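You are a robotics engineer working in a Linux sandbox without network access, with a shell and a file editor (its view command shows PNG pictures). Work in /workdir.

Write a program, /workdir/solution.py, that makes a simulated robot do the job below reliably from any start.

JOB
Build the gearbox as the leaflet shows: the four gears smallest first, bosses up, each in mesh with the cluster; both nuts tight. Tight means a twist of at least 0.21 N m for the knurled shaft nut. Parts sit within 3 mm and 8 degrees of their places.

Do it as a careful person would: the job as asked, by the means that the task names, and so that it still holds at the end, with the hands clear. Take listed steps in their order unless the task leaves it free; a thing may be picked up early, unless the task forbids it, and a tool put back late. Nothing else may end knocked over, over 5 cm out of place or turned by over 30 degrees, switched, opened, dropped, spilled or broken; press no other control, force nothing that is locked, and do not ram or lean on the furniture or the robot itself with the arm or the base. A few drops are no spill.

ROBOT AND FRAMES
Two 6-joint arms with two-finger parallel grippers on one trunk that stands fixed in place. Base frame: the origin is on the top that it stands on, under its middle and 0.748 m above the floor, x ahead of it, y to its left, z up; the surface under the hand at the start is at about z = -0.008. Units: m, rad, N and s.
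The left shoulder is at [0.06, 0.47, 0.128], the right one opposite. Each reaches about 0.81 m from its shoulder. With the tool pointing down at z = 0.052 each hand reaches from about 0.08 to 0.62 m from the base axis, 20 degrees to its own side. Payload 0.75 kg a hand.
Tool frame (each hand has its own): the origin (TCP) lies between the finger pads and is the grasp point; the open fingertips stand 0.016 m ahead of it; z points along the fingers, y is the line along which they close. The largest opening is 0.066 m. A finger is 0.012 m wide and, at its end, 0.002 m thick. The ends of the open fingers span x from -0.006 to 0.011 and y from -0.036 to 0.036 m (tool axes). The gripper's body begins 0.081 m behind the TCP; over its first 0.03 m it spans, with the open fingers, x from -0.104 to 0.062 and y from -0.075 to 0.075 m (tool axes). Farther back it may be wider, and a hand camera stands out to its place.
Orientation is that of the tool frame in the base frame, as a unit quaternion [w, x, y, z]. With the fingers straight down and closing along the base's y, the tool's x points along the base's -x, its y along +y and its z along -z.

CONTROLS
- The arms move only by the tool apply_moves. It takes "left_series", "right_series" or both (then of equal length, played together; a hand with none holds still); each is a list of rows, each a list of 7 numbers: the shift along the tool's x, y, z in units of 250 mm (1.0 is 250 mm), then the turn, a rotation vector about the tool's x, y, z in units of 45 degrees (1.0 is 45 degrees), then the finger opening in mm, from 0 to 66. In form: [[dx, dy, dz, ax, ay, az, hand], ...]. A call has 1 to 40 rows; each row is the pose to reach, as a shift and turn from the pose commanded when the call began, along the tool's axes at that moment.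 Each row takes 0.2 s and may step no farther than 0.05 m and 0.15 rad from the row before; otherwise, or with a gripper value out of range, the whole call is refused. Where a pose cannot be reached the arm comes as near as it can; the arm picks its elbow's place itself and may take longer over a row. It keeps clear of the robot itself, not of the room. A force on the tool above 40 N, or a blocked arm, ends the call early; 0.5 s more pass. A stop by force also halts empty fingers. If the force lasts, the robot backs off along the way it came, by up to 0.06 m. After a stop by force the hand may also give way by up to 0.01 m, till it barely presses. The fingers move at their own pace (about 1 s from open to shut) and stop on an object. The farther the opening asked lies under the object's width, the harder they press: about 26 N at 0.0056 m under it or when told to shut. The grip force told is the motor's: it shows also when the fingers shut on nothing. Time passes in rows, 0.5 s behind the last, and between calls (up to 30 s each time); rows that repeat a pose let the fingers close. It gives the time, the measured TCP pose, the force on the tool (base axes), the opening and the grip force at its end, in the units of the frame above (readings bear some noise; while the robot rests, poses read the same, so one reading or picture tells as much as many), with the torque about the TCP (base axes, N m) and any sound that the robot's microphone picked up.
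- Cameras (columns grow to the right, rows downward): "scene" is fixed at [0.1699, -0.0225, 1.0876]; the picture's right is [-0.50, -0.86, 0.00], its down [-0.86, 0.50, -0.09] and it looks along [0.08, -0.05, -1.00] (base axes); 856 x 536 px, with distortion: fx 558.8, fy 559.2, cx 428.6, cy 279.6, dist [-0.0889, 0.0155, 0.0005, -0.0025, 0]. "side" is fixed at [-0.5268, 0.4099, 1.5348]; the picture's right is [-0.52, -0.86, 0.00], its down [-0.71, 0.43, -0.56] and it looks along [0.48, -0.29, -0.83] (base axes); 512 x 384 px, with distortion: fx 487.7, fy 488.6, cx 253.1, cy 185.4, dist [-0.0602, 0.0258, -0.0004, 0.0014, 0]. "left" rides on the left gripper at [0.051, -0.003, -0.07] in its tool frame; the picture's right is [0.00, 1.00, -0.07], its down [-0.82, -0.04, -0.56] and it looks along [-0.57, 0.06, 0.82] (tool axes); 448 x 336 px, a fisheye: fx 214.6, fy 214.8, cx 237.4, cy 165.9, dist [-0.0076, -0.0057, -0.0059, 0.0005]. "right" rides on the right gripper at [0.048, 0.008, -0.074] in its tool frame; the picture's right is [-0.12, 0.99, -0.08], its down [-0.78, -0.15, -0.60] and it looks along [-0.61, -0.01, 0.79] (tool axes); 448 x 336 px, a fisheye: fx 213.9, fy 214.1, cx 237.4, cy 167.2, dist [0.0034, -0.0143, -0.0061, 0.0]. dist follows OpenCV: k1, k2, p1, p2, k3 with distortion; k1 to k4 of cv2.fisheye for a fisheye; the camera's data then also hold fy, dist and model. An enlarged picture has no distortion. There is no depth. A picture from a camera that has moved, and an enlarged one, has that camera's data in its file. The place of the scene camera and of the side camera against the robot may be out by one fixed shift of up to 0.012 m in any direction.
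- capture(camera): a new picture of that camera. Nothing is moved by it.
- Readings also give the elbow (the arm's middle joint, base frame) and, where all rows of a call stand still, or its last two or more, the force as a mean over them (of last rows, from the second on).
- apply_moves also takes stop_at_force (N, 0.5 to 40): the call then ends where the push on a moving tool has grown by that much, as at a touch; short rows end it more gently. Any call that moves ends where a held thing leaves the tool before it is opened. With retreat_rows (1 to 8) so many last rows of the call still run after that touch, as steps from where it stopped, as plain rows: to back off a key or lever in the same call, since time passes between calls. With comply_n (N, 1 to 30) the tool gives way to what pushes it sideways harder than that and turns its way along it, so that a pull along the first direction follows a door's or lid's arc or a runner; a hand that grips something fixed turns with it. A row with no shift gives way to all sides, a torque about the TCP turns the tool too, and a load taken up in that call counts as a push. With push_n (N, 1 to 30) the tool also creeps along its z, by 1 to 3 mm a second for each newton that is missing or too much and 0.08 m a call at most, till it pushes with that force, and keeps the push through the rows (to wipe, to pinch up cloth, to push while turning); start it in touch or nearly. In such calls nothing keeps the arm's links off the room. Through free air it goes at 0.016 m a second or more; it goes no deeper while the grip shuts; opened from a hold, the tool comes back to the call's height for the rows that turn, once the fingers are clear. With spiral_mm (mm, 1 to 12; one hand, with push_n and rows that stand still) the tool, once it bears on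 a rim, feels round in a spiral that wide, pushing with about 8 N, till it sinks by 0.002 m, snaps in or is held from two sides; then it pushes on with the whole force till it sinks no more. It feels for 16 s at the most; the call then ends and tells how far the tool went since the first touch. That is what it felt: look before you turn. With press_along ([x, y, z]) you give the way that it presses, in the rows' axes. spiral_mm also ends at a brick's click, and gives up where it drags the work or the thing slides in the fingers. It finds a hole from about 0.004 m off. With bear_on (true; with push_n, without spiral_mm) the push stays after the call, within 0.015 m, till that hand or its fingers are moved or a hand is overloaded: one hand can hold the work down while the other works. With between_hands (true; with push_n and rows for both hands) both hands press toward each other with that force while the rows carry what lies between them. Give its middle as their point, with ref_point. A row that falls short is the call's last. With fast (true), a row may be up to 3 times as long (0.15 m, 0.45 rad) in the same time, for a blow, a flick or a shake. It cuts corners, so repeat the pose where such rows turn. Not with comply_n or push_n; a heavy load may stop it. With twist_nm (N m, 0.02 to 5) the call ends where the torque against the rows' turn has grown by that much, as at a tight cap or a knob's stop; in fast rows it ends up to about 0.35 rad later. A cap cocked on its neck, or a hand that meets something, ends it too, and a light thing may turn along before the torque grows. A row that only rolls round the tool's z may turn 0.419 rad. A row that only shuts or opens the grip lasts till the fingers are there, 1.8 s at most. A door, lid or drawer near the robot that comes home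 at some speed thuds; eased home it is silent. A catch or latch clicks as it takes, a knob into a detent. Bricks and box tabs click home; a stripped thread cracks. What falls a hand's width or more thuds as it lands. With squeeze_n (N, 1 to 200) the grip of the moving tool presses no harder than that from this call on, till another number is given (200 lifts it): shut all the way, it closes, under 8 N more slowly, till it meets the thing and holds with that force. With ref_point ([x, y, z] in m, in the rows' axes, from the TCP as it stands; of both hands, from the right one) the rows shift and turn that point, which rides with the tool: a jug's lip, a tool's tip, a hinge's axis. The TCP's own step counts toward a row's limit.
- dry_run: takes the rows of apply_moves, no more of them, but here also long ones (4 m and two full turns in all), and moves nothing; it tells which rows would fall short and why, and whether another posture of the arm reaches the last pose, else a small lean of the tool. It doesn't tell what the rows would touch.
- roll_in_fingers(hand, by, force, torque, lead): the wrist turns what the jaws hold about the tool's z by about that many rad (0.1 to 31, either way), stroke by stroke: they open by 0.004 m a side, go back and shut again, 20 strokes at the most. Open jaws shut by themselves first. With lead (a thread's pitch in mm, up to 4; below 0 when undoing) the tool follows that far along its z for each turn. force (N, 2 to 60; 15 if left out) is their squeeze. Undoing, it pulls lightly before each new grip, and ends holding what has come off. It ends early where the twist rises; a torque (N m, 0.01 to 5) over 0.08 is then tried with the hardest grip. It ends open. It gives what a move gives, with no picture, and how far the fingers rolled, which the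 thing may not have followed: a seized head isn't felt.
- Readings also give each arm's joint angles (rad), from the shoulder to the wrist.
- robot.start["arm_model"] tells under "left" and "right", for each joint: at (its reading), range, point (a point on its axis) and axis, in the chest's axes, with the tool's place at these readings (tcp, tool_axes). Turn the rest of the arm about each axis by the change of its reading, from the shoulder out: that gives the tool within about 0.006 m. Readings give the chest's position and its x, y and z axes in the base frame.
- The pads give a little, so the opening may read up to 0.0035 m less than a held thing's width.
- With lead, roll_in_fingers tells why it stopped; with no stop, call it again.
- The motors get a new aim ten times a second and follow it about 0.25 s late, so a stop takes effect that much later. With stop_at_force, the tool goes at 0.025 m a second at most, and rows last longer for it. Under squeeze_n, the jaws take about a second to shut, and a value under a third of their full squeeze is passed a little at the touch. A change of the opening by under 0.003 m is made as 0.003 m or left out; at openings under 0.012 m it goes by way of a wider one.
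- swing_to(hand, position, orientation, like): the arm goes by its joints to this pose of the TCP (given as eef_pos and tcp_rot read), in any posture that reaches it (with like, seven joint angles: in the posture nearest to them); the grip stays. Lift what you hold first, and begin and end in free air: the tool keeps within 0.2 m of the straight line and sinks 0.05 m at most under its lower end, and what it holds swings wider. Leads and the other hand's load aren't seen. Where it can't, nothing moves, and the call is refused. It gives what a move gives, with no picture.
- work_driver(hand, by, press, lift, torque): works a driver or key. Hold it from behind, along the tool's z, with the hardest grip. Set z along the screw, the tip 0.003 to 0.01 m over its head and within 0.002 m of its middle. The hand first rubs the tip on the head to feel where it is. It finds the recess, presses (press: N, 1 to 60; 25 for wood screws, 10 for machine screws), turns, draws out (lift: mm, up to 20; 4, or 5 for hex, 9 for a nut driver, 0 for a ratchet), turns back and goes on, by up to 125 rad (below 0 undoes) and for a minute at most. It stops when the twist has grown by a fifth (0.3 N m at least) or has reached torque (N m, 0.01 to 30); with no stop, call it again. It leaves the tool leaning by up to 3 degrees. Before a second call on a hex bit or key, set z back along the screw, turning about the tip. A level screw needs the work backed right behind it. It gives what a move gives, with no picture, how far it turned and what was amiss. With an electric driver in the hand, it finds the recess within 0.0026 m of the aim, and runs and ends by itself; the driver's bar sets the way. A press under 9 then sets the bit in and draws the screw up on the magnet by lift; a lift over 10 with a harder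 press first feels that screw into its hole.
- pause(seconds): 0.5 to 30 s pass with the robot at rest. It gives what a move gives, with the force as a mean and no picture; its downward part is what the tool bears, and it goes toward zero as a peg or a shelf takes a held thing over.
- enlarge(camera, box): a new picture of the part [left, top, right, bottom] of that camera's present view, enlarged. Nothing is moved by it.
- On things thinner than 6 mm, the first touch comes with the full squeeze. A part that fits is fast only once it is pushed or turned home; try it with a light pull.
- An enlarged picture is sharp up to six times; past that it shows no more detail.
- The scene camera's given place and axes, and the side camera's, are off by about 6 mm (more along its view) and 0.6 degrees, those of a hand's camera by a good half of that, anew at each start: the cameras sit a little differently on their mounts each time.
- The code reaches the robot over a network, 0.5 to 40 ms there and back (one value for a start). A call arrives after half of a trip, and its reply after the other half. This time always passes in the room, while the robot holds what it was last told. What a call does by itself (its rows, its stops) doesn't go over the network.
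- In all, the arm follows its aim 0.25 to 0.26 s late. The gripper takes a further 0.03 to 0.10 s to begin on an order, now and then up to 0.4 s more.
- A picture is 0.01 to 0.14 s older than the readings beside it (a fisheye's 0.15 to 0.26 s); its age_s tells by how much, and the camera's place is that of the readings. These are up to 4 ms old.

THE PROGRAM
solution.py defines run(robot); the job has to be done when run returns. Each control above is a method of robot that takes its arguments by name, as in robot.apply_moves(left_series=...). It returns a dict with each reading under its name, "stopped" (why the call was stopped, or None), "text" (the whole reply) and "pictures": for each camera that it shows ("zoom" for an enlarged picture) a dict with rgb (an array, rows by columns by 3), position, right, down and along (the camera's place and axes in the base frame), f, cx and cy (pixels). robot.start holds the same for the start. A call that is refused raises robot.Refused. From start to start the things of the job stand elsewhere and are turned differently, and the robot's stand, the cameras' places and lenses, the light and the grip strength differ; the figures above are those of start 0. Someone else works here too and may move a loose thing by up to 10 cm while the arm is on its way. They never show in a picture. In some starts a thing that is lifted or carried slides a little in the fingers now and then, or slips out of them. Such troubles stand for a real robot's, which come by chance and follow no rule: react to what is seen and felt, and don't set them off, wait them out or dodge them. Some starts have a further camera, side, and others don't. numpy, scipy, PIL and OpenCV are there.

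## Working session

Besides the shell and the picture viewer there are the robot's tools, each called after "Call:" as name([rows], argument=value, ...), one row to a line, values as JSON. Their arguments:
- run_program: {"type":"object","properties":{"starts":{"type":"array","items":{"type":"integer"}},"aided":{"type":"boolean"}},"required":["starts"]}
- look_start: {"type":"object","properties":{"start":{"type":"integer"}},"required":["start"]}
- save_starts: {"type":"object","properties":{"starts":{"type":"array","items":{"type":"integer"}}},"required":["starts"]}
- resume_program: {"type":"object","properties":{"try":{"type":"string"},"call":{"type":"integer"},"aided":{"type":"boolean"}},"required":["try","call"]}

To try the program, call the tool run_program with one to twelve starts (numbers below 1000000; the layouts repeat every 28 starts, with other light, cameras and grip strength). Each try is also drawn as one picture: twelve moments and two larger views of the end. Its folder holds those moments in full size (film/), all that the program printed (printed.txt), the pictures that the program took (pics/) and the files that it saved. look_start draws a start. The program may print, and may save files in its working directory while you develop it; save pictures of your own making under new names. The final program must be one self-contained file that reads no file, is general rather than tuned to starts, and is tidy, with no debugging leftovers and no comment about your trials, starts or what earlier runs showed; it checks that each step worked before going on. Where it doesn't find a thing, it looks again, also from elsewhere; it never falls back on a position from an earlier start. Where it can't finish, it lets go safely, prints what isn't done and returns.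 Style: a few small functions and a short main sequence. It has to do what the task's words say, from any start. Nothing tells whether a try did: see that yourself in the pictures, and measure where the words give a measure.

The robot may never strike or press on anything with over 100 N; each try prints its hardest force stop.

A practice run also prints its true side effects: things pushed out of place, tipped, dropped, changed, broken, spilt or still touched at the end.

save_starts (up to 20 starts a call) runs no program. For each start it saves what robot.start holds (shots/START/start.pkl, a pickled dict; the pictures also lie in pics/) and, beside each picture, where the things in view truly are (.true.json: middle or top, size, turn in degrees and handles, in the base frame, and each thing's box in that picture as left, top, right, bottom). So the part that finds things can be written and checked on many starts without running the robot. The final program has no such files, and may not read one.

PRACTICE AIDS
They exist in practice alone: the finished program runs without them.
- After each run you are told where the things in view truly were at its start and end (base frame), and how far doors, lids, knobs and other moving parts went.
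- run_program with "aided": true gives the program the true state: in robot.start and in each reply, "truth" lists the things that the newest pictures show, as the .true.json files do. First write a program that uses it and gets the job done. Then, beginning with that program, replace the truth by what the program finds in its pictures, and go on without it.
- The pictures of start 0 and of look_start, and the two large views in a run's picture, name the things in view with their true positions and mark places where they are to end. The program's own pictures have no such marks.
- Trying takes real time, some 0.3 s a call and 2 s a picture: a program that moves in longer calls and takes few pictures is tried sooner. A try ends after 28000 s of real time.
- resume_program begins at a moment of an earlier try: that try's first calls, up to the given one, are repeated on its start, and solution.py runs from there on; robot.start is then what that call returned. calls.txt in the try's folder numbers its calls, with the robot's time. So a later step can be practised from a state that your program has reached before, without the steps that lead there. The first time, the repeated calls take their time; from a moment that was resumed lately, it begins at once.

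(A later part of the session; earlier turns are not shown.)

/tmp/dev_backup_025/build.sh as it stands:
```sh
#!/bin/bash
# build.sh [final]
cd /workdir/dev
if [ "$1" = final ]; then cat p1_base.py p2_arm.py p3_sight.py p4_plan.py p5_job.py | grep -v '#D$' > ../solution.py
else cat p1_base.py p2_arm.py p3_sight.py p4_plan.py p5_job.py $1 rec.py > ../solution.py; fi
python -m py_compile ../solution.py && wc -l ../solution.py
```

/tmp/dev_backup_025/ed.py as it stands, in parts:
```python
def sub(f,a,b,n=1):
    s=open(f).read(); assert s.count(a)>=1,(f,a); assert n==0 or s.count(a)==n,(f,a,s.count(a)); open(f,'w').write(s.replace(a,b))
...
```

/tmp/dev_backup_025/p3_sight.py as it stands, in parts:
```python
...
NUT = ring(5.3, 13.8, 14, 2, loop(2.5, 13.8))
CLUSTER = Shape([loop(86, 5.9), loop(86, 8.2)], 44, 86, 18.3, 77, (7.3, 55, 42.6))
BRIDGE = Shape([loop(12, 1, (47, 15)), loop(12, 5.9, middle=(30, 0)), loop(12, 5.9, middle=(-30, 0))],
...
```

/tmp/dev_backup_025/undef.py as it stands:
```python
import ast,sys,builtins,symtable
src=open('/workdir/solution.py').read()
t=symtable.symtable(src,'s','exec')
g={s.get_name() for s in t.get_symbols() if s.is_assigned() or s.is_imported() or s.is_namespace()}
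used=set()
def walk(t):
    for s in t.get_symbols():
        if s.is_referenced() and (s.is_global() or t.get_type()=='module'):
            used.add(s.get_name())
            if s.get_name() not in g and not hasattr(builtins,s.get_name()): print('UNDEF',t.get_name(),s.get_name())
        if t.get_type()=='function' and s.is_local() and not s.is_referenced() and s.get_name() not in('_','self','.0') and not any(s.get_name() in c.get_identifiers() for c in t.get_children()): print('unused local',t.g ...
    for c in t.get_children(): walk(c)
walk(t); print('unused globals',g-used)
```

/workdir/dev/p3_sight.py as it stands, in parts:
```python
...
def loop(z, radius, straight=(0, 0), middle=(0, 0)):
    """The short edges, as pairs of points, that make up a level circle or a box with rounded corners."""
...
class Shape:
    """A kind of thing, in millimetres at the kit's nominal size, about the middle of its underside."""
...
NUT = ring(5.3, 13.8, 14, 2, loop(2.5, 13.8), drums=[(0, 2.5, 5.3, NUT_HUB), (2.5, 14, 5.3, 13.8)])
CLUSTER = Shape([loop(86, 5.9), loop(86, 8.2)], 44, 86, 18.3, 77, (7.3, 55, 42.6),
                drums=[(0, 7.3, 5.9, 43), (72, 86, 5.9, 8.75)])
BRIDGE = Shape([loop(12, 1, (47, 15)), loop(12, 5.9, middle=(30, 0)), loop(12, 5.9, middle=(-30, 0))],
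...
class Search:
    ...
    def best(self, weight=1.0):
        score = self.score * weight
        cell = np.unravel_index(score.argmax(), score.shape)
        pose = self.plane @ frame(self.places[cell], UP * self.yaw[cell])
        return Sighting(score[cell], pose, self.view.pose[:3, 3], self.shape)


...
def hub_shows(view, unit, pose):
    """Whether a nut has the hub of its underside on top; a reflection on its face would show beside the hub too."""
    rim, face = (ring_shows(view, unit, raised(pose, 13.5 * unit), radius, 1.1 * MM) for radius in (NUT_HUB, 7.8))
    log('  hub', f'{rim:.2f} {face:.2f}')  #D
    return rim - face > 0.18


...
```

```bash
cd /workdir/dev && cat p5_job.py; cat rec.py
```

```text
# ---------------------------------------------------------------- looking with the hands

SEATED = 2.5 * MM
LOOKOUTS = [(0.17, 0.08), (0.13, 0.25), (0.40, 0.10), (0.40, 0.32), (0.30, 0.50), (0.19, 0.63)]


def look_round(arm, place, radius):
    """Views of a place from three sides, taken high over it."""
    bearing, views = heading(place - arm.shoulder), []
    arm.opening = WIDE_OPEN
    for turn, tilt in ((-60, 10), (0, 0), (70, 10)):
        yaw = bearing + turn * DEG
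        arm.travel(arm.lifted(pointing_down(place - 25 * MM * level_way(yaw), yaw, tilt * DEG)))
        views.append(arm.close_up(place, radius))
    return views


def look_out(kit, arm):
    """Views of the bench on an arm's own side."""
    views = []
    for x, y in LOOKOUTS:
        place = np.array([x, y * arm.outward, kit.bench.z])
        arm.travel(arm.lifted(pointing_down(place + UP * 0.22, heading(place - arm.shoulder), -10 * DEG)))
        views.append(arm.close_up(place, 0.17))
    return views


def examine(kit, arm, shape, sighting):
    """The pose of a part, at some height along the line of a sighting and at some slant; None if it is not there."""
    lid = frame(UP * shape.height * kit.unit)
    top = sighting.pose @ lid
    highest = 130 if norm(gap(kit.plate, top)[:2]) < 0.1 else 45
    tops = [meet_level(sighting.eye, top[:3, 3] - sighting.eye, kit.bench.z + (shape.height + rise) * kit.unit)
            for rise in range(0, highest, 5)]
    views = look_round(arm, tops[len(tops) // 2], (shape.radius + 15 + highest / 3) * kit.unit)
    slants = [np.zeros(3)] + [level_way(way * DEG) * slant * DEG for slant in (12, 24) for way in range(0, 360, 45)]
    yaws = heading(top[:3, 0]) + (np.zeros(1) if shape.round else np.arange(-6, 7, 2) * DEG)
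    best = best_of(search_together(views, shape, kit.unit, frame(place, slant) @ inv(lid), 6 * MM, 0.9 * MM, yaws)
                   .best(1 - 0.2 * norm(slant)) for place, slant in product(tops, slants))
    fitted, _ = fit_edges(views, apply(inv(lid), shape.edges(kit.unit)), best.pose @ lid,
                          [2 * MM, 2 * MM, 3 * MM, 5 * DEG, 5 * DEG, 2 * DEG, 0])
    best.pose = fitted @ inv(lid)
    log('  examine', f'{best.score:.2f}', best.pose[:3, 3] * 1e3, best.pose[:2, 2] / DEG, [shot(f'examine{i}', v, apply(best.pose, shape.edges(kit.unit))) for i, v in enumerate(views)])  #D
    if best.pose[2, 3] < kit.bench.z + 3.5 * MM:
        best.pose = frame([*best.pose[:2, 3], kit.bench.z], UP * heading(best.pose[:3, 0]))
    return best.pose if best.score > 0.47 and not mistaken(kit, views, shape, best.pose) else None


def mistaken(kit, views, shape, pose):
    """Whether another kind of part, on the bench or its holder, explains better what was taken for a small one."""
    eye, top, fits = views[0].pose[:3, 3], apply(pose, UP * shape.height * kit.unit), [(0.45, shape)]
    if shape.slant or not shape.small or kit.to_plate(top * [1, 1, 0] + UP * kit.bench.z) < 0:
        return False
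    for rival, height in {(part.shape, height) for part in kit.parts for height in (0, part.holder)}:
        place = meet_level(eye, top - eye, kit.bench.z + (height + rival.height) * kit.unit)
        if abs(place[2] - top[2]) < 6 * MM:
            plane = frame(place - UP * rival.height * kit.unit)
            fits.append((search_together(views, rival.plain(), kit.unit, plane, 3 * MM, 0.4 * MM).best().score, rival))
    log('  rivals', [f'{s.radius}:{x:.2f}' for x, s in fits[1:]])  #D
    return max(fits, key=lambda fit: fit[0])[1] is not shape


def find_fallen(kit, arms, part):
    """Looks where something has turned up, and notes the part's pose and shape if it has fallen over there."""
    shapes = [Fallen(part.shape, slant) for slant in np.arange(0, 140, 15) * DEG]
    for place in kit.newcomers(part):
        views = look_round(nearest(arms, place), place + UP * 10 * MM, (part.shape.radius + 35) * kit.unit)
        supports = [frame(place + UP * rise * kit.unit) for rise in ((0, 10, 22) if kit.to_plate(place) < 0 else [0])]
        best = best_of(search_together(views, shape, kit.unit, support @ frame(turn=UP * yaw) @ frame(-shape.middle * MM),
                                       18 * MM, 0.7 * MM).best()
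                       for shape, support, yaw in product(shapes, supports, np.arange(0, 360, 8) * DEG))
        log('  fallen', f'{best.score:.2f} {best.shape.slant / DEG:.0f}', best.pose[:3, 3] * 1e3, [shot(f'fallen{i}', v, apply(best.pose, best.shape.seen_from(v, best.pose, kit.unit).edges(kit.unit))) for i, v in enumerate(views)])  #D
        if best.score > 0.39 and best.shape.slant > 35 * DEG:
            part.pose, part.shape = best.pose, best.shape
        if best.score > 0.55 or part.pose is not None:
            return


def find_standing(kit, arms, part):
    """Examines what is most like a part: in the scene picture, and then in the views of each hand."""
    decoys = []
    for scout in (None, *arms):
        views = look_out(kit, scout) if scout else [kit.bench.view]
        for _ in range(3):
            sighting = kit.spot(part, views, (0, 20, 35) if scout else (0, 35, 70, 105), decoys)
            log('  candidate', f'{sighting.score:.2f}', sighting.pose[:3, 3] * 1e3)  #D
            if sighting.score < 0.28:
                break
            part.pose = examine(kit, nearest(arms, sighting.pose[:3, 3]), part.shape, sighting)
            if part.pose is not None:
                return
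            decoys.append(sighting.pose)
    raise Setback('it is nowhere to be seen')


def find(kit, arms, part):
    for arm in arms:
        arm.park()
    part.shape = part.shape.standing()
    kit.bench.photograph()
    kit.map_clutter()
    if part.shape.drums and part.lost_at is not None:
        find_fallen(kit, arms, part)
    if part.pose is None:
        find_standing(kit, arms, part)
    kit.claim(part)


def inspect(kit, arm, part):
    """Measures the place of a part under the hand."""
    view = arm.close_up(apply(part.pose, UP * part.shape.height / 2 * kit.unit), part.shape.radius * kit.unit + 15 * MM)
    shape = part.shape.plain().seen_from(view, part.pose, kit.unit)
    yaws = [0] if shape.round else np.arange(-20, 21, 2) * DEG
    sighting = Search(view, shape, kit.unit, part.pose, 15 * MM, 0.5 * MM, yaws).best()
    edges = shape.edges(kit.unit)
    fitted, _ = fit_edges([view], edges, sighting.pose, [MM, MM, 0, 0, 0, 2 * DEG, 0])
    log('  inspect', f'{sighting.score:.2f}', gap(part.pose, fitted)[:2] * 1e3, shot('inspect', view, apply(fitted, edges)))  #D
    if sighting.score < (0.33 if part.shape.slant else 0.44) or mistaken(kit, [view], part.shape, fitted):
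        part.lose()
        raise Setback('it is not where it was seen')
    part.pose = fitted
    if part.shape is NUT and hub_shows(view, kit.unit, fitted):
        part.shape = Fallen(NUT, np.pi)
        raise Setback('it lies upside down')


def behind_fingers(arm, view, points):
    """Which points the fingers hide in a hand's view."""
    eye, points = apply(inv(arm.pose), view.pose[:3, 3]), apply(inv(arm.pose), points)
    hidden = np.zeros(len(points), bool)
    for side, depth in product((-1, 1), (0, 3 * MM, 6 * MM, 15 * MM, 30 * MM)):
        share = (side * (arm.width / 2 + depth) - eye[1]) / (points[:, 1] - eye[1] + 1e-9)
        x, _, z = (eye + share[:, None] * (points - eye)).T
        back = FINGERTIP + MM - z
        hidden |= (0 < share) & (share < 1.05) & (back > max(0, 2 * depth - 12 * MM)) & (abs(x - 3 * MM) < 6 * MM + back / 4)
    return hidden


def sense_grip(kit, grip, part):
    """The pose of the held part in the tool frame."""
    arm, shape, upright = grip.arm, part.shape.plain(), frame(turn=UP * grip.yaw)
    feel(kit, arm, part.shape)
    meant = arm.pose @ inv(grip.tool(kit, part.shape, upright)) @ upright
    view = arm.close_up(apply(meant, UP * (shape.height * 0.7 - 2) * kit.unit), (shape.radius + 9) * kit.unit)
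    shape, pivot = shape.seen_from(view, meant, kit.unit), frame(UP * (shape.height - 4) * kit.unit)
    sway = 12 if part.shape in (CLUSTER, BRIDGE) else 0
    sighting = best_of(Search(view, shape, kit.unit, meant @ pivot @ frame(UP * slide * MM, (0, lean * DEG, 0)) @ inv(pivot),
                              np.array([9, 3]) * MM, (0.6 if sway else 0.35) * MM).best(1 - abs(slide) / 150)
                       for slide in np.arange(-9, 5, 3 if sway else 1.5) for lean in np.arange(-sway, sway + 1, 1.5))
    edges = shape.edges(kit.unit)
    edges = edges[~behind_fingers(arm, view, apply(sighting.pose, edges[:, 0]))]
    fitted, _ = fit_edges([view], apply(inv(pivot), edges), sighting.pose @ pivot,
                          [2 * MM, 1 * MM, 2 * MM, sway / 24 * DEG, sway / 4 * DEG, 2 * DEG, 0])
    pose = fitted @ inv(pivot)
    log('  held', f'{sighting.score:.2f} w {(arm.width - shape.width * kit.unit) * 1e3:.1f}', (untwist(inv(meant) @ pose) * [1e3, 1e3, 1e3, 57.3, 57.3, 57.3])[:5 if sway else 3], shot('held', view, apply(pose, edges)))  #D
    if sighting.score < 0.3:
        raise Setback('it sits askew in the fingers')
    return inv(arm.pose) @ pose @ frame(turn=UP * -untwist(inv(meant) @ pose)[5] * shape.round)


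def sense_plate(kit, arm, view, screen=None, radius=0.0):
    """By how much the plate seems shifted to an arm in its present posture; a held disc may screen a part of it."""
    top = kit.on_shaft(0, STUD_TOP)
    edges = apply(kit.plate, LANDMARKS * kit.unit)
    edges, eye = edges[~behind_fingers(arm, view, edges[:, 0])], view.pose[:3, 3]
    if screen is not None:
        edges = edges[norm(meet_level(eye, edges[:, 0] - eye, screen[2]) - screen, axis=1) > radius]
    edges = apply(inv(top), edges)
    fitted, _ = fit_edges([view], edges, top, [0.4 * MM, 0.4 * MM, 0.4 * MM, 0.1 * DEG, 0.1 * DEG, 0.1 * DEG, 0])
    log('  plate', gap(top, fitted)[:3] * 1e3, shot('plate', view, apply(fitted, edges)))  #D
    return fitted @ inv(top)


def sense_seat(kit, part):
    """Looks for a part along its shaft from the side, and notes its pose. Tells whether it sits on its seat."""
    grip, arm, seat = part.grip, part.grip.arm, kit.on_shaft(part.shaft, part.seat)
    back = level_way(grip.yaw) * (55 - 70 * np.sin(grip.tilt)) * MM
    arm.opening = WIDE_OPEN
    arm.travel(arm.lifted(pointing_down(seat[:3, 3] - back, grip.yaw, grip.tilt)))
    shift = sense_plate(kit, arm, arm.picture())
    view = arm.close_up(kit.on_shaft(part.shaft, (part.seat + STUD_TOP) / 2)[:3, 3], 70 * MM)
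    view.pose = inv(shift) @ view.pose
    shape = part.shape.plain().seen_from(view, seat, kit.unit)
    sighting = best_of(Search(view, shape, kit.unit, raised(seat, rise * kit.unit), 4 * MM, 0.6 * MM).best(1 - rise / 400)
                       for rise in np.arange(0, STUD_TOP + 3 - part.seat, 3))
    top = apply(seat, UP * shape.height * kit.unit)
    ray = apply(sighting.pose, UP * shape.height * kit.unit) - sighting.eye
    miss = sighting.eye + ray * norm((top - sighting.eye)[:2]) / norm(ray[:2]) - top
    log('  seat', f'{sighting.score:.2f}', miss * 1e3, shot('seat', view, apply(sighting.pose, shape.edges(kit.unit))))  #D
    part.pose = raised(seat, miss[2])
    if sighting.score < 0.25 or part.shape is SHIM and ring_shows(view, kit.unit, seat, BOSS_RING, 2 * MM) > 0.5:
        part.lose()
        raise Setback('it is not on its shaft')
    return norm(miss) < SEATED * (1.6 if part.shape in (WASHER, COLLAR, NUT) else 1)


# ---------------------------------------------------------------- handling

def feel(kit, arm, shape):
    if abs(arm.width - shape.width * kit.unit + 1.3 * MM) > 2.7 * MM:
        raise Setback('it is not between the fingers')


def take_hold(kit, grip, part):
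    arm, shape = grip.arm, part.shape
    tool = grip.tool(kit, shape, part.pose)
    tool = raised(tool, max(0, kit.bench.z - 3 * MM - apply(tool, (0, 0, FINGERTIP))[2]))
    arm.grip(grip.opening(kit, shape))
    clearance = (shape.height - shape.tips + 6) * kit.unit
    arm.descend(frame((part.pose[:3, 2] - UP) * clearance) @ arm.above(tool, clearance), 1.7 * MM)
    if shape.tips < 0:
        arm.move(tool, stride=0.006, touching=True)
    else:
        arm.descend(tool, 1.7 * MM)
    log('  at grip', gap(arm.pose, tool)[:3] * 1e3)  #D
    arm.grip(0)
    if shape is NUT and not grip.tilt and arm.width > shape.width * kit.unit - 1.8 * MM:
        arm.grip(grip.opening(kit, shape))  # caught by two ridges, it would turn in the fingers
        arm.roll(np.pi / 8)
        arm.grip(0)
    if not (grip.skew and arm.holding):
        feel(kit, arm, shape)


def let_go(kit, arm):
    """Opens the fingers a little and draws the hand up, clear of the studs where it is near them."""
    arm.grip(min(max(arm.width, 20 * MM) + 12 * MM, WIDE_OPEN) if arm.opening == 0 else arm.opening)
    arm.hanging = 0
    to_top = gap(arm.pose, kit.on_shaft(0, STUD_TOP + 35))
    arm.move(arm.above(arm.pose, max(to_top[2], 5 * MM) if norm(to_top[:2]) < 60 * MM else HOVER), stride=0.02)


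def pick_up(kit, grip, part):
    arm, part.grip, part.tried = grip.arm, grip, (*part.tried, grip)
    arm.opening = WIDE_OPEN
    arm.travel(arm.above(grip.tool(kit, part.shape, part.pose), HOVER))
    inspect(kit, arm, part)
    take_hold(kit, grip, part)
    part.pose, part.tried, arm.hanging = None, (), max(0, part.shape.standing().tips) * kit.unit
    arm.move(arm.above(arm.pose, HOVER))


def set_down(kit, grip, part, spot):
    arm, tool = grip.arm, grip.tool(kit, part.shape, spot)
    tool = raised(tool, max(0, -part.shape.tips) * kit.unit)
    arm.travel(raised(tool, HOVER))
    arm.descend(raised(tool, 14 * MM), 3 * MM)
    arm.move(raised(tool, -2 * MM), stride=0.005, touching=True)
    part.pose = frame(spot[:3, 3], UP * yaw_of(tool))
    let_go(kit, arm)


def set_upright(kit, arms, part):
    """Takes a fallen part with the hand leaning one way, and sets it down with the hand leaning the other way."""
    grip = easiest_take(kit, arms, part, Kit.around)
    log('upright', f'{grip.cost:.0f}', grip.arm.side, np.array([grip.tilt, grip.yaw, grip.righting(part.shape, part.pose)]) / DEG)  #D
    if grip.cost == np.inf:
        raise Setback('it is out of reach')
    turned = replace(grip, tilt=grip.tilt + grip.righting(part.shape, part.pose))
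    pick_up(kit, grip, part)
    part.grip, part.shape = turned, part.shape.standing()
    set_down(kit, *way_aside(kit, part))
    part.lose()


def sink(arm, held, seat, goal, shape):
    """Lowers the held part along its shaft to a height over its seat. Tells whether it got there.

    Where it catches it is lifted a little and turned by part of a tooth, and, unless it is teeth that catch, jiggled.
    """
    def at(height, aside=(0, 0, 0)):
        return frame(aside + UP * height) @ seat @ inv(held)

    catches, meshing = 0, shape.loops is BOSS
    while catches < 14:
        height = (inv(seat) @ arm.pose @ held)[2, 3]
        if height < goal + (2.2 if meshing or shape is NUT else 2.2 + min(catches, 3)) * MM:
            return True
        aim = max(goal, height - 15 * MM) - 3 * MM
        arm.move(at(aim), stride=0.006, touching=True)
        offset = gap(seat, arm.pose @ held)[:3]
        log('  sink', f'{aim * 1e3:.0f}', offset * 1e3, '' if offset[2] < aim + 8 * MM else 'caught')  #D
        if offset[2] < max(goal + 2.2 * MM, (height + aim) / 2):
            seat = frame(np.r_[offset[:2] * max(0, 1 - 1.5 * MM / norm(offset[:2])), 0]) @ seat
            continue
        catches, height = catches + 1, offset[2]
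        if meshing:
            seat = seat @ frame(turn=UP * (0.38 if catches % 3 else -0.62) * 2 * np.pi / shape.teeth[1])
        star = [level_way(catches + corner * 6 * np.pi / 7) * (1.5 + (catches - 1) % 3) * MM for corner in range(7)]
        asides = [np.zeros(3)] + (star + [np.zeros(3)] if height > 9 * MM or not meshing else [])
        arm.move(at(height + 6 * MM), *(at(max(goal - 3 * MM, height - 6 * MM), aside) for aside in asides),
                 stride=0.003, touching=True)
        log('  hop', gap(seat, arm.pose @ held)[:3] * 1e3)  #D
    return False


def slide_down(kit, part, held, seat):
    """Takes a part that is held on or over its shaft as far down as the hand can follow, and lets it go."""
    arm = part.grip.arm
    lowest = THREAD_TOP if part.shape is NUT else lowest_hold(part) + (6 if part.shape is SHIM else 0)
    if not sink(arm, held, seat, (lowest - part.seat) * kit.unit, part.shape):
        raise Setback('it catches on its shaft')
    if part.shape is NUT:
        arm.roll(STROKE / 2 - max(0, arm.rolled), 0.25, twist_nm=0.15)
    let_go(kit, arm)


def thread_on(kit, grip, part):
    arm, tool = grip.arm, grip.tool(kit, part.shape, kit.on_shaft(part.shaft, STUD_TOP))
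    arm.travel(raised(tool, 20 * MM))
    part.grip, part.threaded = grip, True
    held = sense_grip(kit, grip, part)
    shift = sense_plate(kit, arm, arm.picture(), apply(arm.pose @ held, UP * 5 * MM), (part.shape.radius + 4) * kit.unit)
    top = frame((shift @ kit.on_shaft(part.shaft, STUD_TOP))[:3, 3], UP * yaw_of(tool))
    arm.descend(raised(top, 6 * MM) @ inv(held), 0.9 * MM, held[:3, 3])
    slide_down(kit, part, held, raised(top, (part.seat - STUD_TOP) * kit.unit))


def reseat(kit, part):
    """Grips a part that stands too high on its shaft and takes it farther down."""
    arm, tool = part.grip.arm, part.grip.tool(kit, part.shape, kit.on_shaft(part.shaft, STUD_TOP))
    if gap(part.pose, kit.on_shaft(part.shaft, lowest_hold(part)))[2] > SEATED:
        raise Setback('it is off its seat, and too low to be gripped')
    arm.travel(raised(tool, 15 * MM))
    take_hold(kit, part.grip, part)
    standing = frame(part.pose[:3, 3], UP * yaw_of(tool))
    seat = frame(kit.on_shaft(part.shaft, part.seat)[:3, 3], UP * yaw_of(tool))
    slide_down(kit, part, inv(arm.pose) @ standing, seat)


STROKE = 4.4
TIGHT = 0.27


def pinch_axis(kit, arm, tips, width, roll, squeeze):
    """Closes the fingers round a place on a shaft's axis, with the last joint at a given angle."""
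    def centred():
        return pointing_down(tips[:3, 3], yaw_of(arm.pose)) @ frame((-0.7 * MM, 0, -FINGERTIP))

    arm.grip(width * kit.unit + 18 * MM)
    for rolled in (False, True, True, True):
        if norm(gap(arm.pose, centred())[:3] * [1, 1, 0.7]) > (1.6 if rolled else 4) * MM:
            arm.move(centred(), stride=0.01)
        if not rolled:
            arm.roll(roll - arm.rolled)
    log('  pinch', gap(arm.pose, centred())[:3] * 1e3)  #D
    arm.grip(0, squeeze)


def over_shaft(kit, arms, part):
    top = kit.on_shaft(part.shaft, STUD_TOP + 35)[:3, 3]
    arm = nearest(arms, top)
    arm.travel(pointing_down(top, heading(top - arm.shoulder)))
    return arm


def centre_shim(kit, arms, part):
    """The boss under the shim is hardly wider than it, so gripping the boss from two sides centres the shim."""
    arm = over_shaft(kit, arms, part)
    for roll in (-0.8, 0.8):
        pinch_axis(kit, arm, kit.on_shaft(part.shaft, part.seat - 4), SHIM.width, roll, 10)
    let_go(kit, arm)


def screw_down(kit, arms, part):
    """Runs a nut down with a light grip; where it stalls, turns it slowly with the hardest grip until it is tight."""
    arm, tips, stalled = over_shaft(kit, arms, part), kit.on_shaft(part.shaft, part.seat + 6), False
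    for _ in range(18):
        pinch_axis(kit, arm, tips, NUT.width, -0.6 if stalled else -STROKE / 2, 200 if stalled else 15)
        feel(kit, arm, NUT)
        if stalled and all('torque' in arm.roll(angle, 0.03, twist_nm=TIGHT) for angle in (1.0, 0.6)):
            part.tight = True
            break
        stalled = not stalled and bool(arm.roll(STROKE, 0.25, twist_nm=0.15))
        log('  stroke', f'{arm.rolled:.1f} w {arm.width * 1e3:.1f}', gap(tips, arm.pose)[:2] * 1e3)  #D
    log('  tight', f'{arm.rolled:.2f} w {arm.width * 1e3:.1f}', gap(tips, arm.pose)[:2] * 1e3, arm.robot.last[arm.side + '_ft_torque'], arm.robot.last[arm.side + '_finger_force'])  #D
    let_go(kit, arm)


# ---------------------------------------------------------------- the job

def make_room(kit, arms, part):
    """Moves a part aside if the gears would box it in before its turn comes. Tells whether it can stay where it is."""
    if part.pose is None or part.shape.slant:
        return True
    now, later = (easiest_take(kit, arms, part, obstacles) for obstacles in (Kit.around, Kit.built_before))
    log('room', part.name, f'{now.cost:.0f} {later.cost:.0f}', now.arm.side, np.array([now.tilt, now.yaw]) / DEG)  #D
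    if later.cost <= now.cost + RELAY_COST:
        return True
    pick_up(kit, now, part)
    set_down(kit, *way_aside(kit, part))
    return False


def advance(kit, arms, part):
    """Takes the next step with a part. Tells whether it is seen to be in its place."""
    if part.threaded:
        if sense_seat(kit, part) and (part.tight or part.shape is not NUT):
            return True
        if part.shape is NUT:
            screw_down(kit, arms, part)
        elif part.shape is SHIM:
            centre_shim(kit, arms, part)
        else:
            reseat(kit, part)
    elif part.pose is None:
        find(kit, arms, part)
    elif part.shape.slant:
        set_upright(kit, arms, part)
    else:
        take, deliver, spot = plan(kit, arms, part)
        pick_up(kit, take, part)
        if spot is None:
            thread_on(kit, deliver, part)
        else:
            set_down(kit, deliver, part, spot)
    return False


def free_hand(kit, arm, part):
    """After a setback: lets a part go where it rests or is threaded, and otherwise sets it down on a free spot."""
    arm.grip(0)
    lifted = part.pose is None
    well_on = part.threaded and gap(arm.pose, kit.on_shaft(part.shaft, STUD_TOP + part.shape.tips))[2] > 0
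    if arm.holding and lifted and not well_on:
        part.threaded = False
        set_down(kit, *way_aside(kit, part))
        return
    if not part.threaded:
        part.pose, part.lost_at = None, frame([*arm.pose[:2, 3], kit.bench.z])
    let_go(kit, arm)


def persevere(task, kit, arms, part):
    """Takes a task's steps with a part until it is done, and starts afresh from where it is after each setback."""
    setbacks = []
    for step in range(25):
        try:
            for arm in arms:
                if arm.opening == 0:
                    free_hand(kit, arm, part)
            if step > 20 or len(setbacks) > 7:
                break
            if task(kit, arms, part):
                return
        except (Setback, kit.bench.robot.Refused) as setback:
            setbacks.append(str(setback))
            log('SETBACK', str(setback)[:70], [arm.pose[:3, 3] * 1e3 for arm in arms if not arm.parked])  #D
    raise Setback(': '.join([f'the {part.name} could not be put in its place', *setbacks[-1:]]))


def survey(bench, arms):
    """Calibrates the arms and finds the plate and the parts."""
    for arm in arms:
        arm.park()
    bench.photograph()
    calibrate(bench, arms)
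    kit = Kit(bench)
    kit.spot_plate()
    kit.measure_plate(look_round(nearest(arms, kit.plate[:3, 3]), kit.on_shaft(0, 70)[:3, 3], 0.1))
    kit.spot_parts()
    kit.map_clutter()
    return kit


def run(robot):
    robot = Rec(robot)  #D
    bench = Bench(robot)
    arms = left, right = Arm(robot, 'left', bench), Arm(robot, 'right', bench)
    left.other, right.other = right, left
    missing = [part.name for part in leaflet_order()]
    try:
        kit = survey(bench, arms)
        checkpoint('survey', kit, arms)  #D
        for part in kit.parts:
            with suppress(Setback):
                persevere(make_room, kit, arms, part)
        for part in kit.parts:
            checkpoint(part.name, kit, arms)  #D
            persevere(advance, kit, arms, part)
            missing.remove(part.name)
        print('The gearbox is built.')
    except (Setback, robot.Refused) as setback:
        print(f'Stopped: {setback}. Not done: {", ".join(missing)}.')
    for arm in arms * 3:
        with suppress(Setback, robot.Refused):
            arm.park()
    log('END', missing, robot.clock, __import__('resource').getrusage(0).ru_maxrss // 1024, 'MB'); robot.capture(camera='scene')  #D

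# ---- development recorder ----
import pickle as _pk, time as _tm, os as _os
np.set_printoptions(precision=1, suppress=True, linewidth=200)
_log = open('log.txt', 'w'); _state = {}
def log(*a): print(f"[{_state['rec'].n:3d}]" if _state else '', *a, file=_log, flush=True)
def shot(name, view, edges, size=360):
    """Overlay picture, and the view's pose for offline work."""
    _os.makedirs('ov', exist_ok=True); n = _state['rec'].n
    p = view.project(edges.mean(1)); k = size / max(view.size)
    im = cv2.resize(view.colour, None, fx=k * 2, fy=k * 2, interpolation=cv2.INTER_CUBIC).clip(0, 255).astype(np.uint8)
    for q in np.clip((p + .5) * k * 2 - .5, -99, 9999): cv2.circle(im, tuple((q * 16).astype(int).tolist()), 16, (0, 255, 0), -1, cv2.LINE_AA, 4)
    cv2.imwrite(f'ov/{n:04d}_{name}.jpg', im[..., ::-1])
    with open('views.pkl', 'ab') as f: _pk.dump((n, name, view.pose), f)
    return ''
def checkpoint(name, kit, arms):
    log('=====', name, _state['rec'].clock)
    plain = lambda o: {k: v for k, v in o.__dict__.items() if isinstance(v, (float, int, bool, str, tuple, type(None))) or isinstance(v, np.ndarray) and v.size < 5e5}
    with open('state.pkl', 'ab') as f: _pk.dump((_state['rec'].n, name, plain(kit), plain(kit.bench), [plain(p) for p in kit.parts], [plain(a) for a in arms]), f)
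class Rec:
    def __init__(s, robot):
        s._r, s.start, s.Refused, s.n, s.clock = robot, robot.start, robot.Refused, 0, 0
        s._f = open('calls.pkl', 'wb'); s._dump('start', {}, robot.start, 0); _state['rec'] = s
    def _dump(s, name, kw, r, dt):
        r = dict(r); r['pictures'] = {c: {k: v for k, v in p.items() if k != 'rgb'} for c, p in r.get('pictures', {}).items()}
        _pk.dump((s.n, name, kw, r, dt), s._f); s._f.flush()
    def __getattr__(s, name):
        def call(**kw):
            t = _tm.time(); s.n += 1
            try: r = getattr(s._r, name)(**kw)
            except s.Refused as e:
                s._dump(name, kw, {'refused': str(e)}, 0); log('REFUSED', name, e); raise
            s._dump(name, kw, r, _tm.time() - t); s.last = r; s.clock = r.get('clock', s.clock)
            odd = {k: v for k, v in r.items() if v is not None and not k.startswith(('left_', 'right_', 'left joints', 'right joints', 'chest', 'text', 'pict', 'truth', 'clock', 'taken')) and 'times' not in k and not k.startswith(('stops so', 'stopped in'))}
            if odd and name != 'dry_run': log('   ..', name, odd)
            return r
        return call
```

```bash
cd /workdir/dev && python - <<'E'
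from ed import *
sub('p3_sight.py', """CLUSTER = Shape([loop(86, 5.9), loop(86, 8.2)], 44, 86, 18.3, 77, (7.3, 55, 42.6),
                drums=[(0, 7.3, 5.9, 43), (72, 86, 5.9, 8.75)])""", """CLUSTER = Shape([loop(86, 5.9), loop(86, 8.2)], 44, 86, 18.3, 77, (7.3, 55, 42.6))""")
sub('p3_sight.py', "return rim - face > 0.18", "return rim - face / 2 > 0.24")
sub('p5_job.py', "if best.score > 0.39 and", "if best.score > 0.37 and")
E
./build.sh && python undef.py | grep -v "unused local"; df -h /workdir | tail -1; du -sh /workdir/runs
```

```text
1679 ../solution.py
unused globals {'run'}
/dev/vda        252G  6.5G   75G   8% /
4.4G	/workdir/runs
```

Call:
run_program(starts=[67,76,79,53,54,55,31,32])

```text
start 67: the program ran to its end; ended at 1262 s after 1077 calls; force stops 0; side effects: none; picture: runs/033_start67/film.png
truly, at the start (base frame, m): bronze washer middle [0.226, 0.327, 0.03], turned -97.0 degrees; spacer collar middle [0.239, -0.361, 0.001], turned -67.0 degrees; black shim middle [0.22, 0.28, 0.03], turned -97.0 degrees; stepped gear cluster middle [0.069, 0.233, 0.035], turned -173.0 degrees; smallest gear middle [0.344, 0.176, 0.003], turned -10.0 degrees; small gear middle [0.09, -0.232, 0.003], turned -81.0 degrees; large gear middle [0.333, -0.32, 0.003], turned -121.0 degrees; largest gear middle [0.218, -0.246, 0.003], turned -102.0 degrees; bearing bridge middle [0.321, -0.041, 0.0], turned 36.0 degrees; knurled shaft nut middle [0.091, 0.013, 0.001], turned -4.0 degrees; knurled shaft nut middle [0.183, 0.252, 0.001], turned 126.0 degrees; throttle slide middle [0.366, 0.437, 0.034], turned -72.0 degrees; knurled tower cap middle [0.306, 0.438, 0.01], turned -58.0 degrees; red choke plunger middle [0.371, 0.487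, 0.03], turned -97.0 degrees; silver pilot jet middle [0.377, 0.537, 0.026], turned -97.0 degrees; leaflet middle [0.509, -0.002, 0.131], turned -99.0 degrees
truly, at the end (base frame, m): bronze washer middle [0.204, 0.013, 0.016], turned -109.0 degrees; spacer collar middle [0.196, -0.045, 0.022], turned -29.0 degrees; black shim middle [0.197, -0.044, 0.098], turned -77.0 degrees; stepped gear cluster middle [0.203, 0.013, 0.059], turned -157.0 degrees; smallest gear middle [0.197, -0.044, 0.037], turned 96.0 degrees; small gear middle [0.196, -0.044, 0.054], turned -87.0 degrees; large gear middle [0.197, -0.044, 0.071], turned -69.0 degrees; largest gear middle [0.197, -0.044, 0.088], turned -85.0 degrees; bearing bridge middle [0.201, -0.016, 0.105], turned 83.0 degrees; knurled shaft nut middle [0.197, -0.044, 0.117], turned -55.0 degrees; knurled shaft nut middle [0.203, 0.013, 0.118], turned -93.0 degrees; orange air filter middle [0.217, 0.577, 0.018], turned -53.0 degrees; brass main jet middle [0.383, 0.588, 0.024], turned -97.0 degrees; white plug middle [0.378, -0.745, 0.0], turned -97.0 degrees; slide spring middle [0.335, 0.561, 0.007], turned -102.0 degrees; silver pilot jet middle [0.377, 0.537, 0.026], turned -97.0 degrees
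The gearbox is built.

start 76: the program ran to its end; ended at 1347 s after 1072 calls; force stops 0; side effects: none; picture: runs/033_start76/film.png
truly, at the start (base frame, m): bronze washer middle [0.278, 0.248, 0.03], turned -92.0 degrees; spacer collar middle [0.139, -0.11, 0.0], turned 44.0 degrees; black shim middle [0.277, 0.2, 0.03], turned -92.0 degrees; stepped gear cluster middle [0.326, 0.088, 0.035], turned -136.0 degrees; smallest gear middle [0.451, -0.471, 0.002], turned 104.0 degrees; small gear middle [0.157, 0.275, 0.002], turned -43.0 degrees; large gear middle [0.123, -0.254, 0.002], turned 53.0 degrees; largest gear middle [0.291, -0.343, 0.002], turned 87.0 degrees; bearing bridge middle [0.361, 0.214, -0.001], turned 67.0 degrees; knurled shaft nut middle [0.444, -0.307, 0.0], turned 179.0 degrees; knurled shaft nut middle [0.067, -0.067, 0.0], turned -8.0 degrees; leaflet middle [0.599, -0.13, 0.13], turned -90.0 degrees; throttle slide middle [0.408, 0.372, 0.032], turned -67.0 degrees; knurled tower cap middle [0.274, 0.363, 0.009], turned -105.0 degrees; red choke plunger middle [0.408, 0.421, 0.028], turned -92.0 degrees; silver pilot jet middle [0.432, 0.458, 0.025], turned -107.0 degrees
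truly, at the end (base frame, m): bronze washer middle [0.286, -0.068, 0.016], turned -80.0 degrees; spacer collar middle [0.284, -0.126, 0.021], turned -9.0 degrees; black shim middle [0.284, -0.126, 0.098], turned -105.0 degrees; stepped gear cluster middle [0.285, -0.067, 0.059], turned -145.0 degrees; smallest gear middle [0.283, -0.125, 0.037], turned 174.0 degrees; small gear middle [0.284, -0.125, 0.054], turned -75.0 degrees; large gear middle [0.284, -0.125, 0.071], turned 39.0 degrees; largest gear middle [0.284, -0.125, 0.088], turned 121.0 degrees; bearing bridge middle [0.284, -0.097, 0.106], turned 88.0 degrees; knurled shaft nut middle [0.285, -0.068, 0.118], turned 140.0 degrees; knurled shaft nut middle [0.284, -0.126, 0.118], turned 32.0 degrees; orange air filter middle [0.25, 0.502, 0.017], turned -110.0 degrees; red fibre gasket middle [0.312, 0.948, 0.02], turned -92.0 degrees; float chamber lid middle [0.365, 0.857, 0.001], turned -92.0 degrees; slide spring middle [0.366, 0.559, 0.006], turned -98.0 degrees
The gearbox is built.

start 79: the program ran to its end; ended at 370 s after 410 calls; force stops 10, the hardest at 58 N; side effects: none; picture: runs/033_start79/film.png
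truly, at the start (base frame, m): bronze washer middle [0.209, 0.214, 0.034], turned -86.0 degrees; spacer collar middle [0.147, 0.147, 0.004], turned -142.0 degrees; black shim middle [0.211, 0.164, 0.034], turned -90.0 degrees; stepped gear cluster middle [0.255, 0.053, 0.039], turned 112.0 degrees; smallest gear middle [0.37, -0.531, 0.006], turned -67.0 degrees; small gear middle [0.268, -0.377, 0.006], turned -10.0 degrees; large gear middle [0.433, 0.176, 0.006], turned -39.0 degrees; largest gear middle [0.098, -0.312, 0.006], turned 110.0 degrees; bearing bridge middle [0.064, -0.11, 0.003], turned -69.0 degrees; knurled shaft nut middle [0.478, -0.383, 0.004], turned 19.0 degrees; knurled shaft nut middle [0.331, -0.124, 0.004], turned 96.0 degrees; knurled tower cap middle [0.225, 0.302, 0.013], turned -82.0 degrees; throttle slide middle [0.327, 0.344, 0.038], turned -61.0 degrees; leaflet middle [0.532, -0.1, 0.126], turned -69.0 degrees; red choke plunger middle [0.322, 0.396, 0.034], turned -86.0 degrees; orange air filter middle [0.17, 0.372, 0.022], turned -63.0 degrees
truly, at the end (base frame, m): bronze washer middle [0.245, -0.1, 0.02], turned 55.0 degrees; spacer collar middle [0.147, 0.147, 0.004], turned -142.0 degrees; black shim middle [0.211, 0.164, 0.034], turned -90.0 degrees; stepped gear cluster middle [0.255, 0.053, 0.039], turned 112.0 degrees; smallest gear middle [0.37, -0.531, 0.006], turned -67.0 degrees; small gear middle [0.268, -0.377, 0.006], turned -10.0 degrees; large gear middle [0.433, 0.176, 0.006], turned -39.0 degrees; largest gear middle [0.098, -0.312, 0.006], turned 110.0 degrees; bearing bridge middle [0.064, -0.11, 0.003], turned -69.0 degrees; knurled shaft nut middle [0.478, -0.383, 0.004], turned 19.0 degrees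; knurled shaft nut middle [0.331, -0.124, 0.004], turned 96.0 degrees; red fibre gasket middle [0.178, 0.913, 0.024], turned -86.0 degrees; float chamber lid middle [0.239, 0.827, 0.004], turned -86.0 degrees; blue fuel union middle [0.302, 0.855, 0.003], turned 124.0 degrees; brass main jet middle [0.316, 0.5, 0.028], turned -86.0 degrees; leaflet middle [0.469, 0.667, 0.126], turned -86.0 degrees
Stopped: the bronze washer could not be put in its place: stopped in row 4 (left hand): the force on the tool passed its limit at 58 N (the readings are from after the stop); the commanded pose is now the measured one. Not done: bronze washer, spacer collar, gear cluster, smallest gear, small gear, large gear, largest gear, black shim, bridge, first nut, second nut.

start 53: the program ran to its end; ended at 1232 s after 888 calls; force stops 0; side effects: none; picture: runs/033_start53/film.png
truly, at the start (base frame, m): bronze washer middle [0.262, 0.319, 0.028], turned -90.0 degrees; spacer collar middle [0.127, -0.24, 0.0], turned 17.0 degrees; black shim middle [0.262, 0.273, 0.028], turned -90.0 degrees; stepped gear cluster middle [0.088, 0.192, 0.033], turned 53.0 degrees; smallest gear middle [0.322, -0.422, 0.002], turned 130.0 degrees; small gear middle [0.111, -0.075, 0.002], turned 67.0 degrees; large gear middle [0.368, -0.216, 0.002], turned 15.0 degrees; largest gear middle [0.372, 0.313, 0.002], turned 29.0 degrees; bearing bridge middle [0.405, 0.077, -0.001], turned -105.0 degrees; knurled shaft nut middle [0.125, 0.033, 0.0], turned 18.0 degrees; knurled shaft nut middle [0.205, -0.196, 0.0], turned 90.0 degrees; leaflet middle [0.566, -0.049, 0.132], turned -91.0 degrees; knurled tower cap middle [0.311, 0.395, 0.009], turned -138.0 degrees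; throttle slide middle [0.389, 0.445, 0.033], turned -65.0 degrees
truly, at the end (base frame, m): bronze washer middle [0.276, 0.004, 0.015], turned -83.0 degrees; spacer collar middle [0.276, -0.052, 0.02], turned 3.0 degrees; black shim middle [0.275, -0.052, 0.094], turned -99.0 degrees; stepped gear cluster middle [0.276, 0.004, 0.056], turned 82.0 degrees; smallest gear middle [0.275, -0.053, 0.035], turned -177.0 degrees; small gear middle [0.275, -0.052, 0.052], turned 128.0 degrees; large gear middle [0.275, -0.052, 0.068], turned 45.0 degrees; largest gear middle [0.275, -0.052, 0.085], turned -32.0 degrees; bearing bridge middle [0.276, -0.025, 0.101], turned 89.0 degrees; knurled shaft nut middle [0.275, -0.052, 0.113], turned -47.0 degrees; knurled shaft nut middle [0.276, 0.004, 0.114], turned 74.0 degrees; orange air filter middle [0.271, 0.593, 0.017], turned -58.0 degrees; brass main jet middle [0.389, 0.596, 0.024], turned -90.0 degrees; slide spring middle [0.329, 0.547, 0.007], turned -103.0 degrees; float chamber lid middle [0.336, 0.931, 0.0], turned -90.0 degrees; red fibre gasket middle [0.281, 1.021, 0.02], turned -90.0 degrees
The gearbox is built.

start 54: the program ran to its end; ended at 1068 s after 847 calls; force stops 0; side effects: none; picture: runs/033_start54/film.png
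truly, at the start (base frame, m): bronze washer middle [0.265, 0.33, 0.036], turned -89.0 degrees; spacer collar middle [0.099, -0.055, 0.007], turned 8.0 degrees; black shim middle [0.266, 0.282, 0.036], turned -89.0 degrees; stepped gear cluster middle [0.237, 0.151, 0.041], turned 76.0 degrees; smallest gear middle [0.195, -0.389, 0.009], turned -122.0 degrees; small gear middle [0.371, -0.266, 0.009], turned -107.0 degrees; large gear middle [0.362, 0.268, 0.009], turned -35.0 degrees; largest gear middle [0.225, -0.202, 0.009], turned 26.0 degrees; bearing bridge middle [0.401, 0.14, 0.006], turned 75.0 degrees; knurled shaft nut middle [0.194, -0.001, 0.007], turned 2.0 degrees; knurled shaft nut middle [0.37, -0.119, 0.007], turned 165.0 degrees; knurled tower cap middle [0.264, 0.428, 0.015], turned -142.0 degrees; throttle slide middle [0.388, 0.46, 0.039], turned -64.0 degrees; red choke plunger middle [0.386, 0.509, 0.035], turned -89.0 degrees; orange air filter middle [0.222, 0.507, 0.023], turned -139.0 degrees; leaflet middle [0.57, -0.084, 0.134], turned -88.0 degrees
truly, at the end (base frame, m): bronze washer middle [0.287, 0.015, 0.022], turned -76.0 degrees; spacer collar middle [0.288, -0.042, 0.028], turned -31.0 degrees; black shim middle [0.288, -0.042, 0.104], turned -82.0 degrees; stepped gear cluster middle [0.287, 0.015, 0.065], turned 77.0 degrees; smallest gear middle [0.289, -0.042, 0.043], turned -54.0 degrees; small gear middle [0.288, -0.042, 0.06], turned -78.0 degrees; large gear middle [0.288, -0.042, 0.077], turned -87.0 degrees; largest gear middle [0.288, -0.042, 0.094], turned 30.0 degrees; bearing bridge middle [0.288, -0.013, 0.111], turned 91.0 degrees; knurled shaft nut middle [0.288, -0.042, 0.123], turned 124.0 degrees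; knurled shaft nut middle [0.287, 0.015, 0.123], turned -32.0 degrees; orange air filter middle [0.222, 0.507, 0.023], turned -139.0 degrees; slide spring middle [0.306, 0.545, 0.013], turned -68.0 degrees; brass main jet middle [0.384, 0.608, 0.03], turned -89.0 degrees; silver pilot jet middle [0.385, 0.559, 0.032], turned -89.0 degrees
The gearbox is built.

start 55: the program ran to its end; ended at 275 s after 385 calls; force stops 27, the hardest at 59 N; side effects: gb case is still touched; picture: runs/033_start55/film.png
truly, at the start (base frame, m): bronze washer middle [0.28, 0.225, 0.031], turned -97.0 degrees; spacer collar middle [0.1, 0.037, 0.003], turned 67.0 degrees; black shim middle [0.275, 0.178, 0.031], turned -97.0 degrees; stepped gear cluster middle [0.173, 0.28, 0.037], turned -14.0 degrees; smallest gear middle [0.095, -0.209, 0.004], turned 142.0 degrees; small gear middle [0.455, 0.147, 0.004], turned 94.0 degrees; large gear middle [0.427, -0.478, 0.004], turned -36.0 degrees; largest gear middle [0.27, -0.318, 0.004], turned 171.0 degrees; bearing bridge middle [0.308, 0.051, 0.002], turned -30.0 degrees; knurled shaft nut middle [0.224, -0.429, 0.003], turned -118.0 degrees; knurled shaft nut middle [0.401, -0.071, 0.003], turned -103.0 degrees; leaflet middle [0.533, -0.166, 0.128], turned -97.0 degrees; throttle slide middle [0.42, 0.337, 0.035], turned -72.0 degrees; knurled tower cap middle [0.318, 0.362, 0.011], turned -134.0 degrees; red choke plunger middle [0.425, 0.386, 0.031], turned -97.0 degrees
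truly, at the end (base frame, m): bronze washer middle [0.255, 0.048, -0.003], turned -136.0 degrees; spacer collar middle [0.1, 0.037, 0.003], turned 67.0 degrees; black shim middle [0.275, 0.178, 0.031], turned -97.0 degrees; stepped gear cluster middle [0.173, 0.28, 0.037], turned -14.0 degrees; smallest gear middle [0.095, -0.209, 0.004], turned 142.0 degrees; small gear middle [0.455, 0.147, 0.004], turned 94.0 degrees; large gear middle [0.427, -0.478, 0.004], turned -36.0 degrees; largest gear middle [0.27, -0.318, 0.004], turned 171.0 degrees; bearing bridge middle [0.308, 0.052, 0.002], turned -31.0 degrees; knurled shaft nut middle [0.224, -0.429, 0.003], turned -118.0 degrees; knurled shaft nut middle [0.401, -0.071, 0.003], turned -103.0 degrees; leaflet middle [0.533, -0.166, 0.128], turned -97.0 degrees; white plug middle [0.435, -0.847, 0.002], turned -97.0 degrees
Stopped: the bronze washer could not be put in its place: stopped in row 4 (left hand): the force on the tool passed its limit at 49 N (the readings are from after the stop); the commanded pose is now the measured one. Not done: bronze washer, spacer collar, gear cluster, smallest gear, small gear, large gear, largest gear, black shim, bridge, first nut, second nut.

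start 31: the program ran to its end; ended at 1022 s after 672 calls; force stops 0; side effects: none; picture: runs/033_start31/film.png
truly, at the start (base frame, m): bronze washer middle [0.293, 0.279, 0.032], turned -100.0 degrees; spacer collar middle [0.439, 0.192, 0.004], turned -116.0 degrees; black shim middle [0.289, 0.233, 0.032], turned -97.0 degrees; stepped gear cluster middle [0.263, 0.093, 0.038], turned 114.0 degrees; smallest gear middle [0.2, -0.345, 0.006], turned -127.0 degrees; small gear middle [0.374, -0.427, 0.006], turned 112.0 degrees; large gear middle [0.05, -0.278, 0.006], turned -127.0 degrees; largest gear middle [0.165, 0.328, 0.006], turned 81.0 degrees; bearing bridge middle [0.149, 0.027, 0.003], turned -81.0 degrees; knurled shaft nut middle [0.275, -0.397, 0.004], turned -92.0 degrees; knurled shaft nut middle [0.38, -0.147, 0.004], turned 9.0 degrees; leaflet middle [0.555, -0.082, 0.133], turned -94.0 degrees; knurled tower cap middle [0.357, 0.37, 0.013], turned -48.0 degrees; throttle slide middle [0.434, 0.393, 0.036], turned -72.0 degrees
truly, at the end (base frame, m): bronze washer middle [0.273, -0.035, 0.019], turned -68.0 degrees; spacer collar middle [0.267, -0.092, 0.024], turned 156.0 degrees; black shim middle [0.267, -0.092, 0.099], turned -92.0 degrees; stepped gear cluster middle [0.274, -0.036, 0.061], turned 104.0 degrees; smallest gear middle [0.267, -0.091, 0.039], turned -105.0 degrees; small gear middle [0.267, -0.091, 0.056], turned 170.0 degrees; large gear middle [0.267, -0.091, 0.073], turned -156.0 degrees; largest gear middle [0.267, -0.091, 0.09], turned -75.0 degrees; bearing bridge middle [0.271, -0.064, 0.106], turned -97.0 degrees; knurled shaft nut middle [0.273, -0.036, 0.119], turned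 44.0 degrees; knurled shaft nut middle [0.267, -0.092, 0.118], turned -151.0 degrees; orange air filter middle [0.289, 0.536, 0.02], turned -98.0 degrees; slide spring middle [0.373, 0.593, 0.01], turned -152.0 degrees
The gearbox is built.

start 32: the program ran to its end; ended at 1271 s after 831 calls; force stops 0; side effects: none; picture: runs/033_start32/film.png
truly, at the start (base frame, m): bronze washer middle [0.238, 0.353, 0.026], turned -92.0 degrees; spacer collar middle [0.2, 0.167, -0.003], turned -2.0 degrees; black shim middle [0.236, 0.305, 0.026], turned -92.0 degrees; stepped gear cluster middle [0.106, 0.176, 0.031], turned -103.0 degrees; smallest gear middle [0.234, -0.218, -0.001], turned 105.0 degrees; small gear middle [0.37, 0.289, -0.001], turned -160.0 degrees; large gear middle [0.216, -0.418, -0.001], turned -98.0 degrees; largest gear middle [0.128, -0.138, -0.001], turned 125.0 degrees; bearing bridge middle [0.007, 0.238, -0.004], turned 114.0 degrees; knurled shaft nut middle [0.225, -0.129, -0.003], turned -70.0 degrees; knurled shaft nut middle [0.329, -0.017, -0.003], turned 27.0 degrees; leaflet middle [0.544, -0.018, 0.126], turned -84.0 degrees; throttle slide middle [0.368, 0.471, 0.031], turned -67.0 degrees; knurled tower cap middle [0.242, 0.493, 0.006], turned -39.0 degrees; red choke plunger middle [0.369, 0.523, 0.027], turned -92.0 degrees
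truly, at the end (base frame, m): bronze washer middle [0.242, 0.037, 0.013], turned -61.0 degrees; spacer collar middle [0.241, -0.022, 0.097], turned 138.0 degrees; black shim middle [0.236, 0.305, 0.026], turned -92.0 degrees; stepped gear cluster middle [0.106, 0.176, 0.031], turned -103.0 degrees; smallest gear middle [0.234, -0.218, -0.001], turned 105.0 degrees; small gear middle [0.37, 0.289, -0.001], turned -160.0 degrees; large gear middle [0.216, -0.418, -0.001], turned -98.0 degrees; largest gear middle [0.128, -0.138, -0.001], turned 125.0 degrees; bearing bridge middle [0.007, 0.238, -0.004], turned 114.0 degrees; knurled shaft nut middle [0.225, -0.129, -0.003], turned -70.0 degrees; knurled shaft nut middle [0.329, -0.017, -0.003], turned 27.0 degrees; orange air filter middle [0.254, 0.611, 0.015], turned -70.0 degrees; slide spring middle [0.288, 0.668, 0.003], turned -52.0 degrees; brass main jet middle [0.373, 0.628, 0.022], turned -92.0 degrees; silver pilot jet middle [0.371, 0.575, 0.024], turned -92.0 degrees; knurled tower cap middle [0.242, 0.493, 0.006], turned -39.0 degrees
Stopped: the spacer collar could not be put in its place: it is nowhere to be seen. Not done: spacer collar, gear cluster, smallest gear, small gear, large gear, largest gear, black shim, bridge, first nut, second nut.
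```

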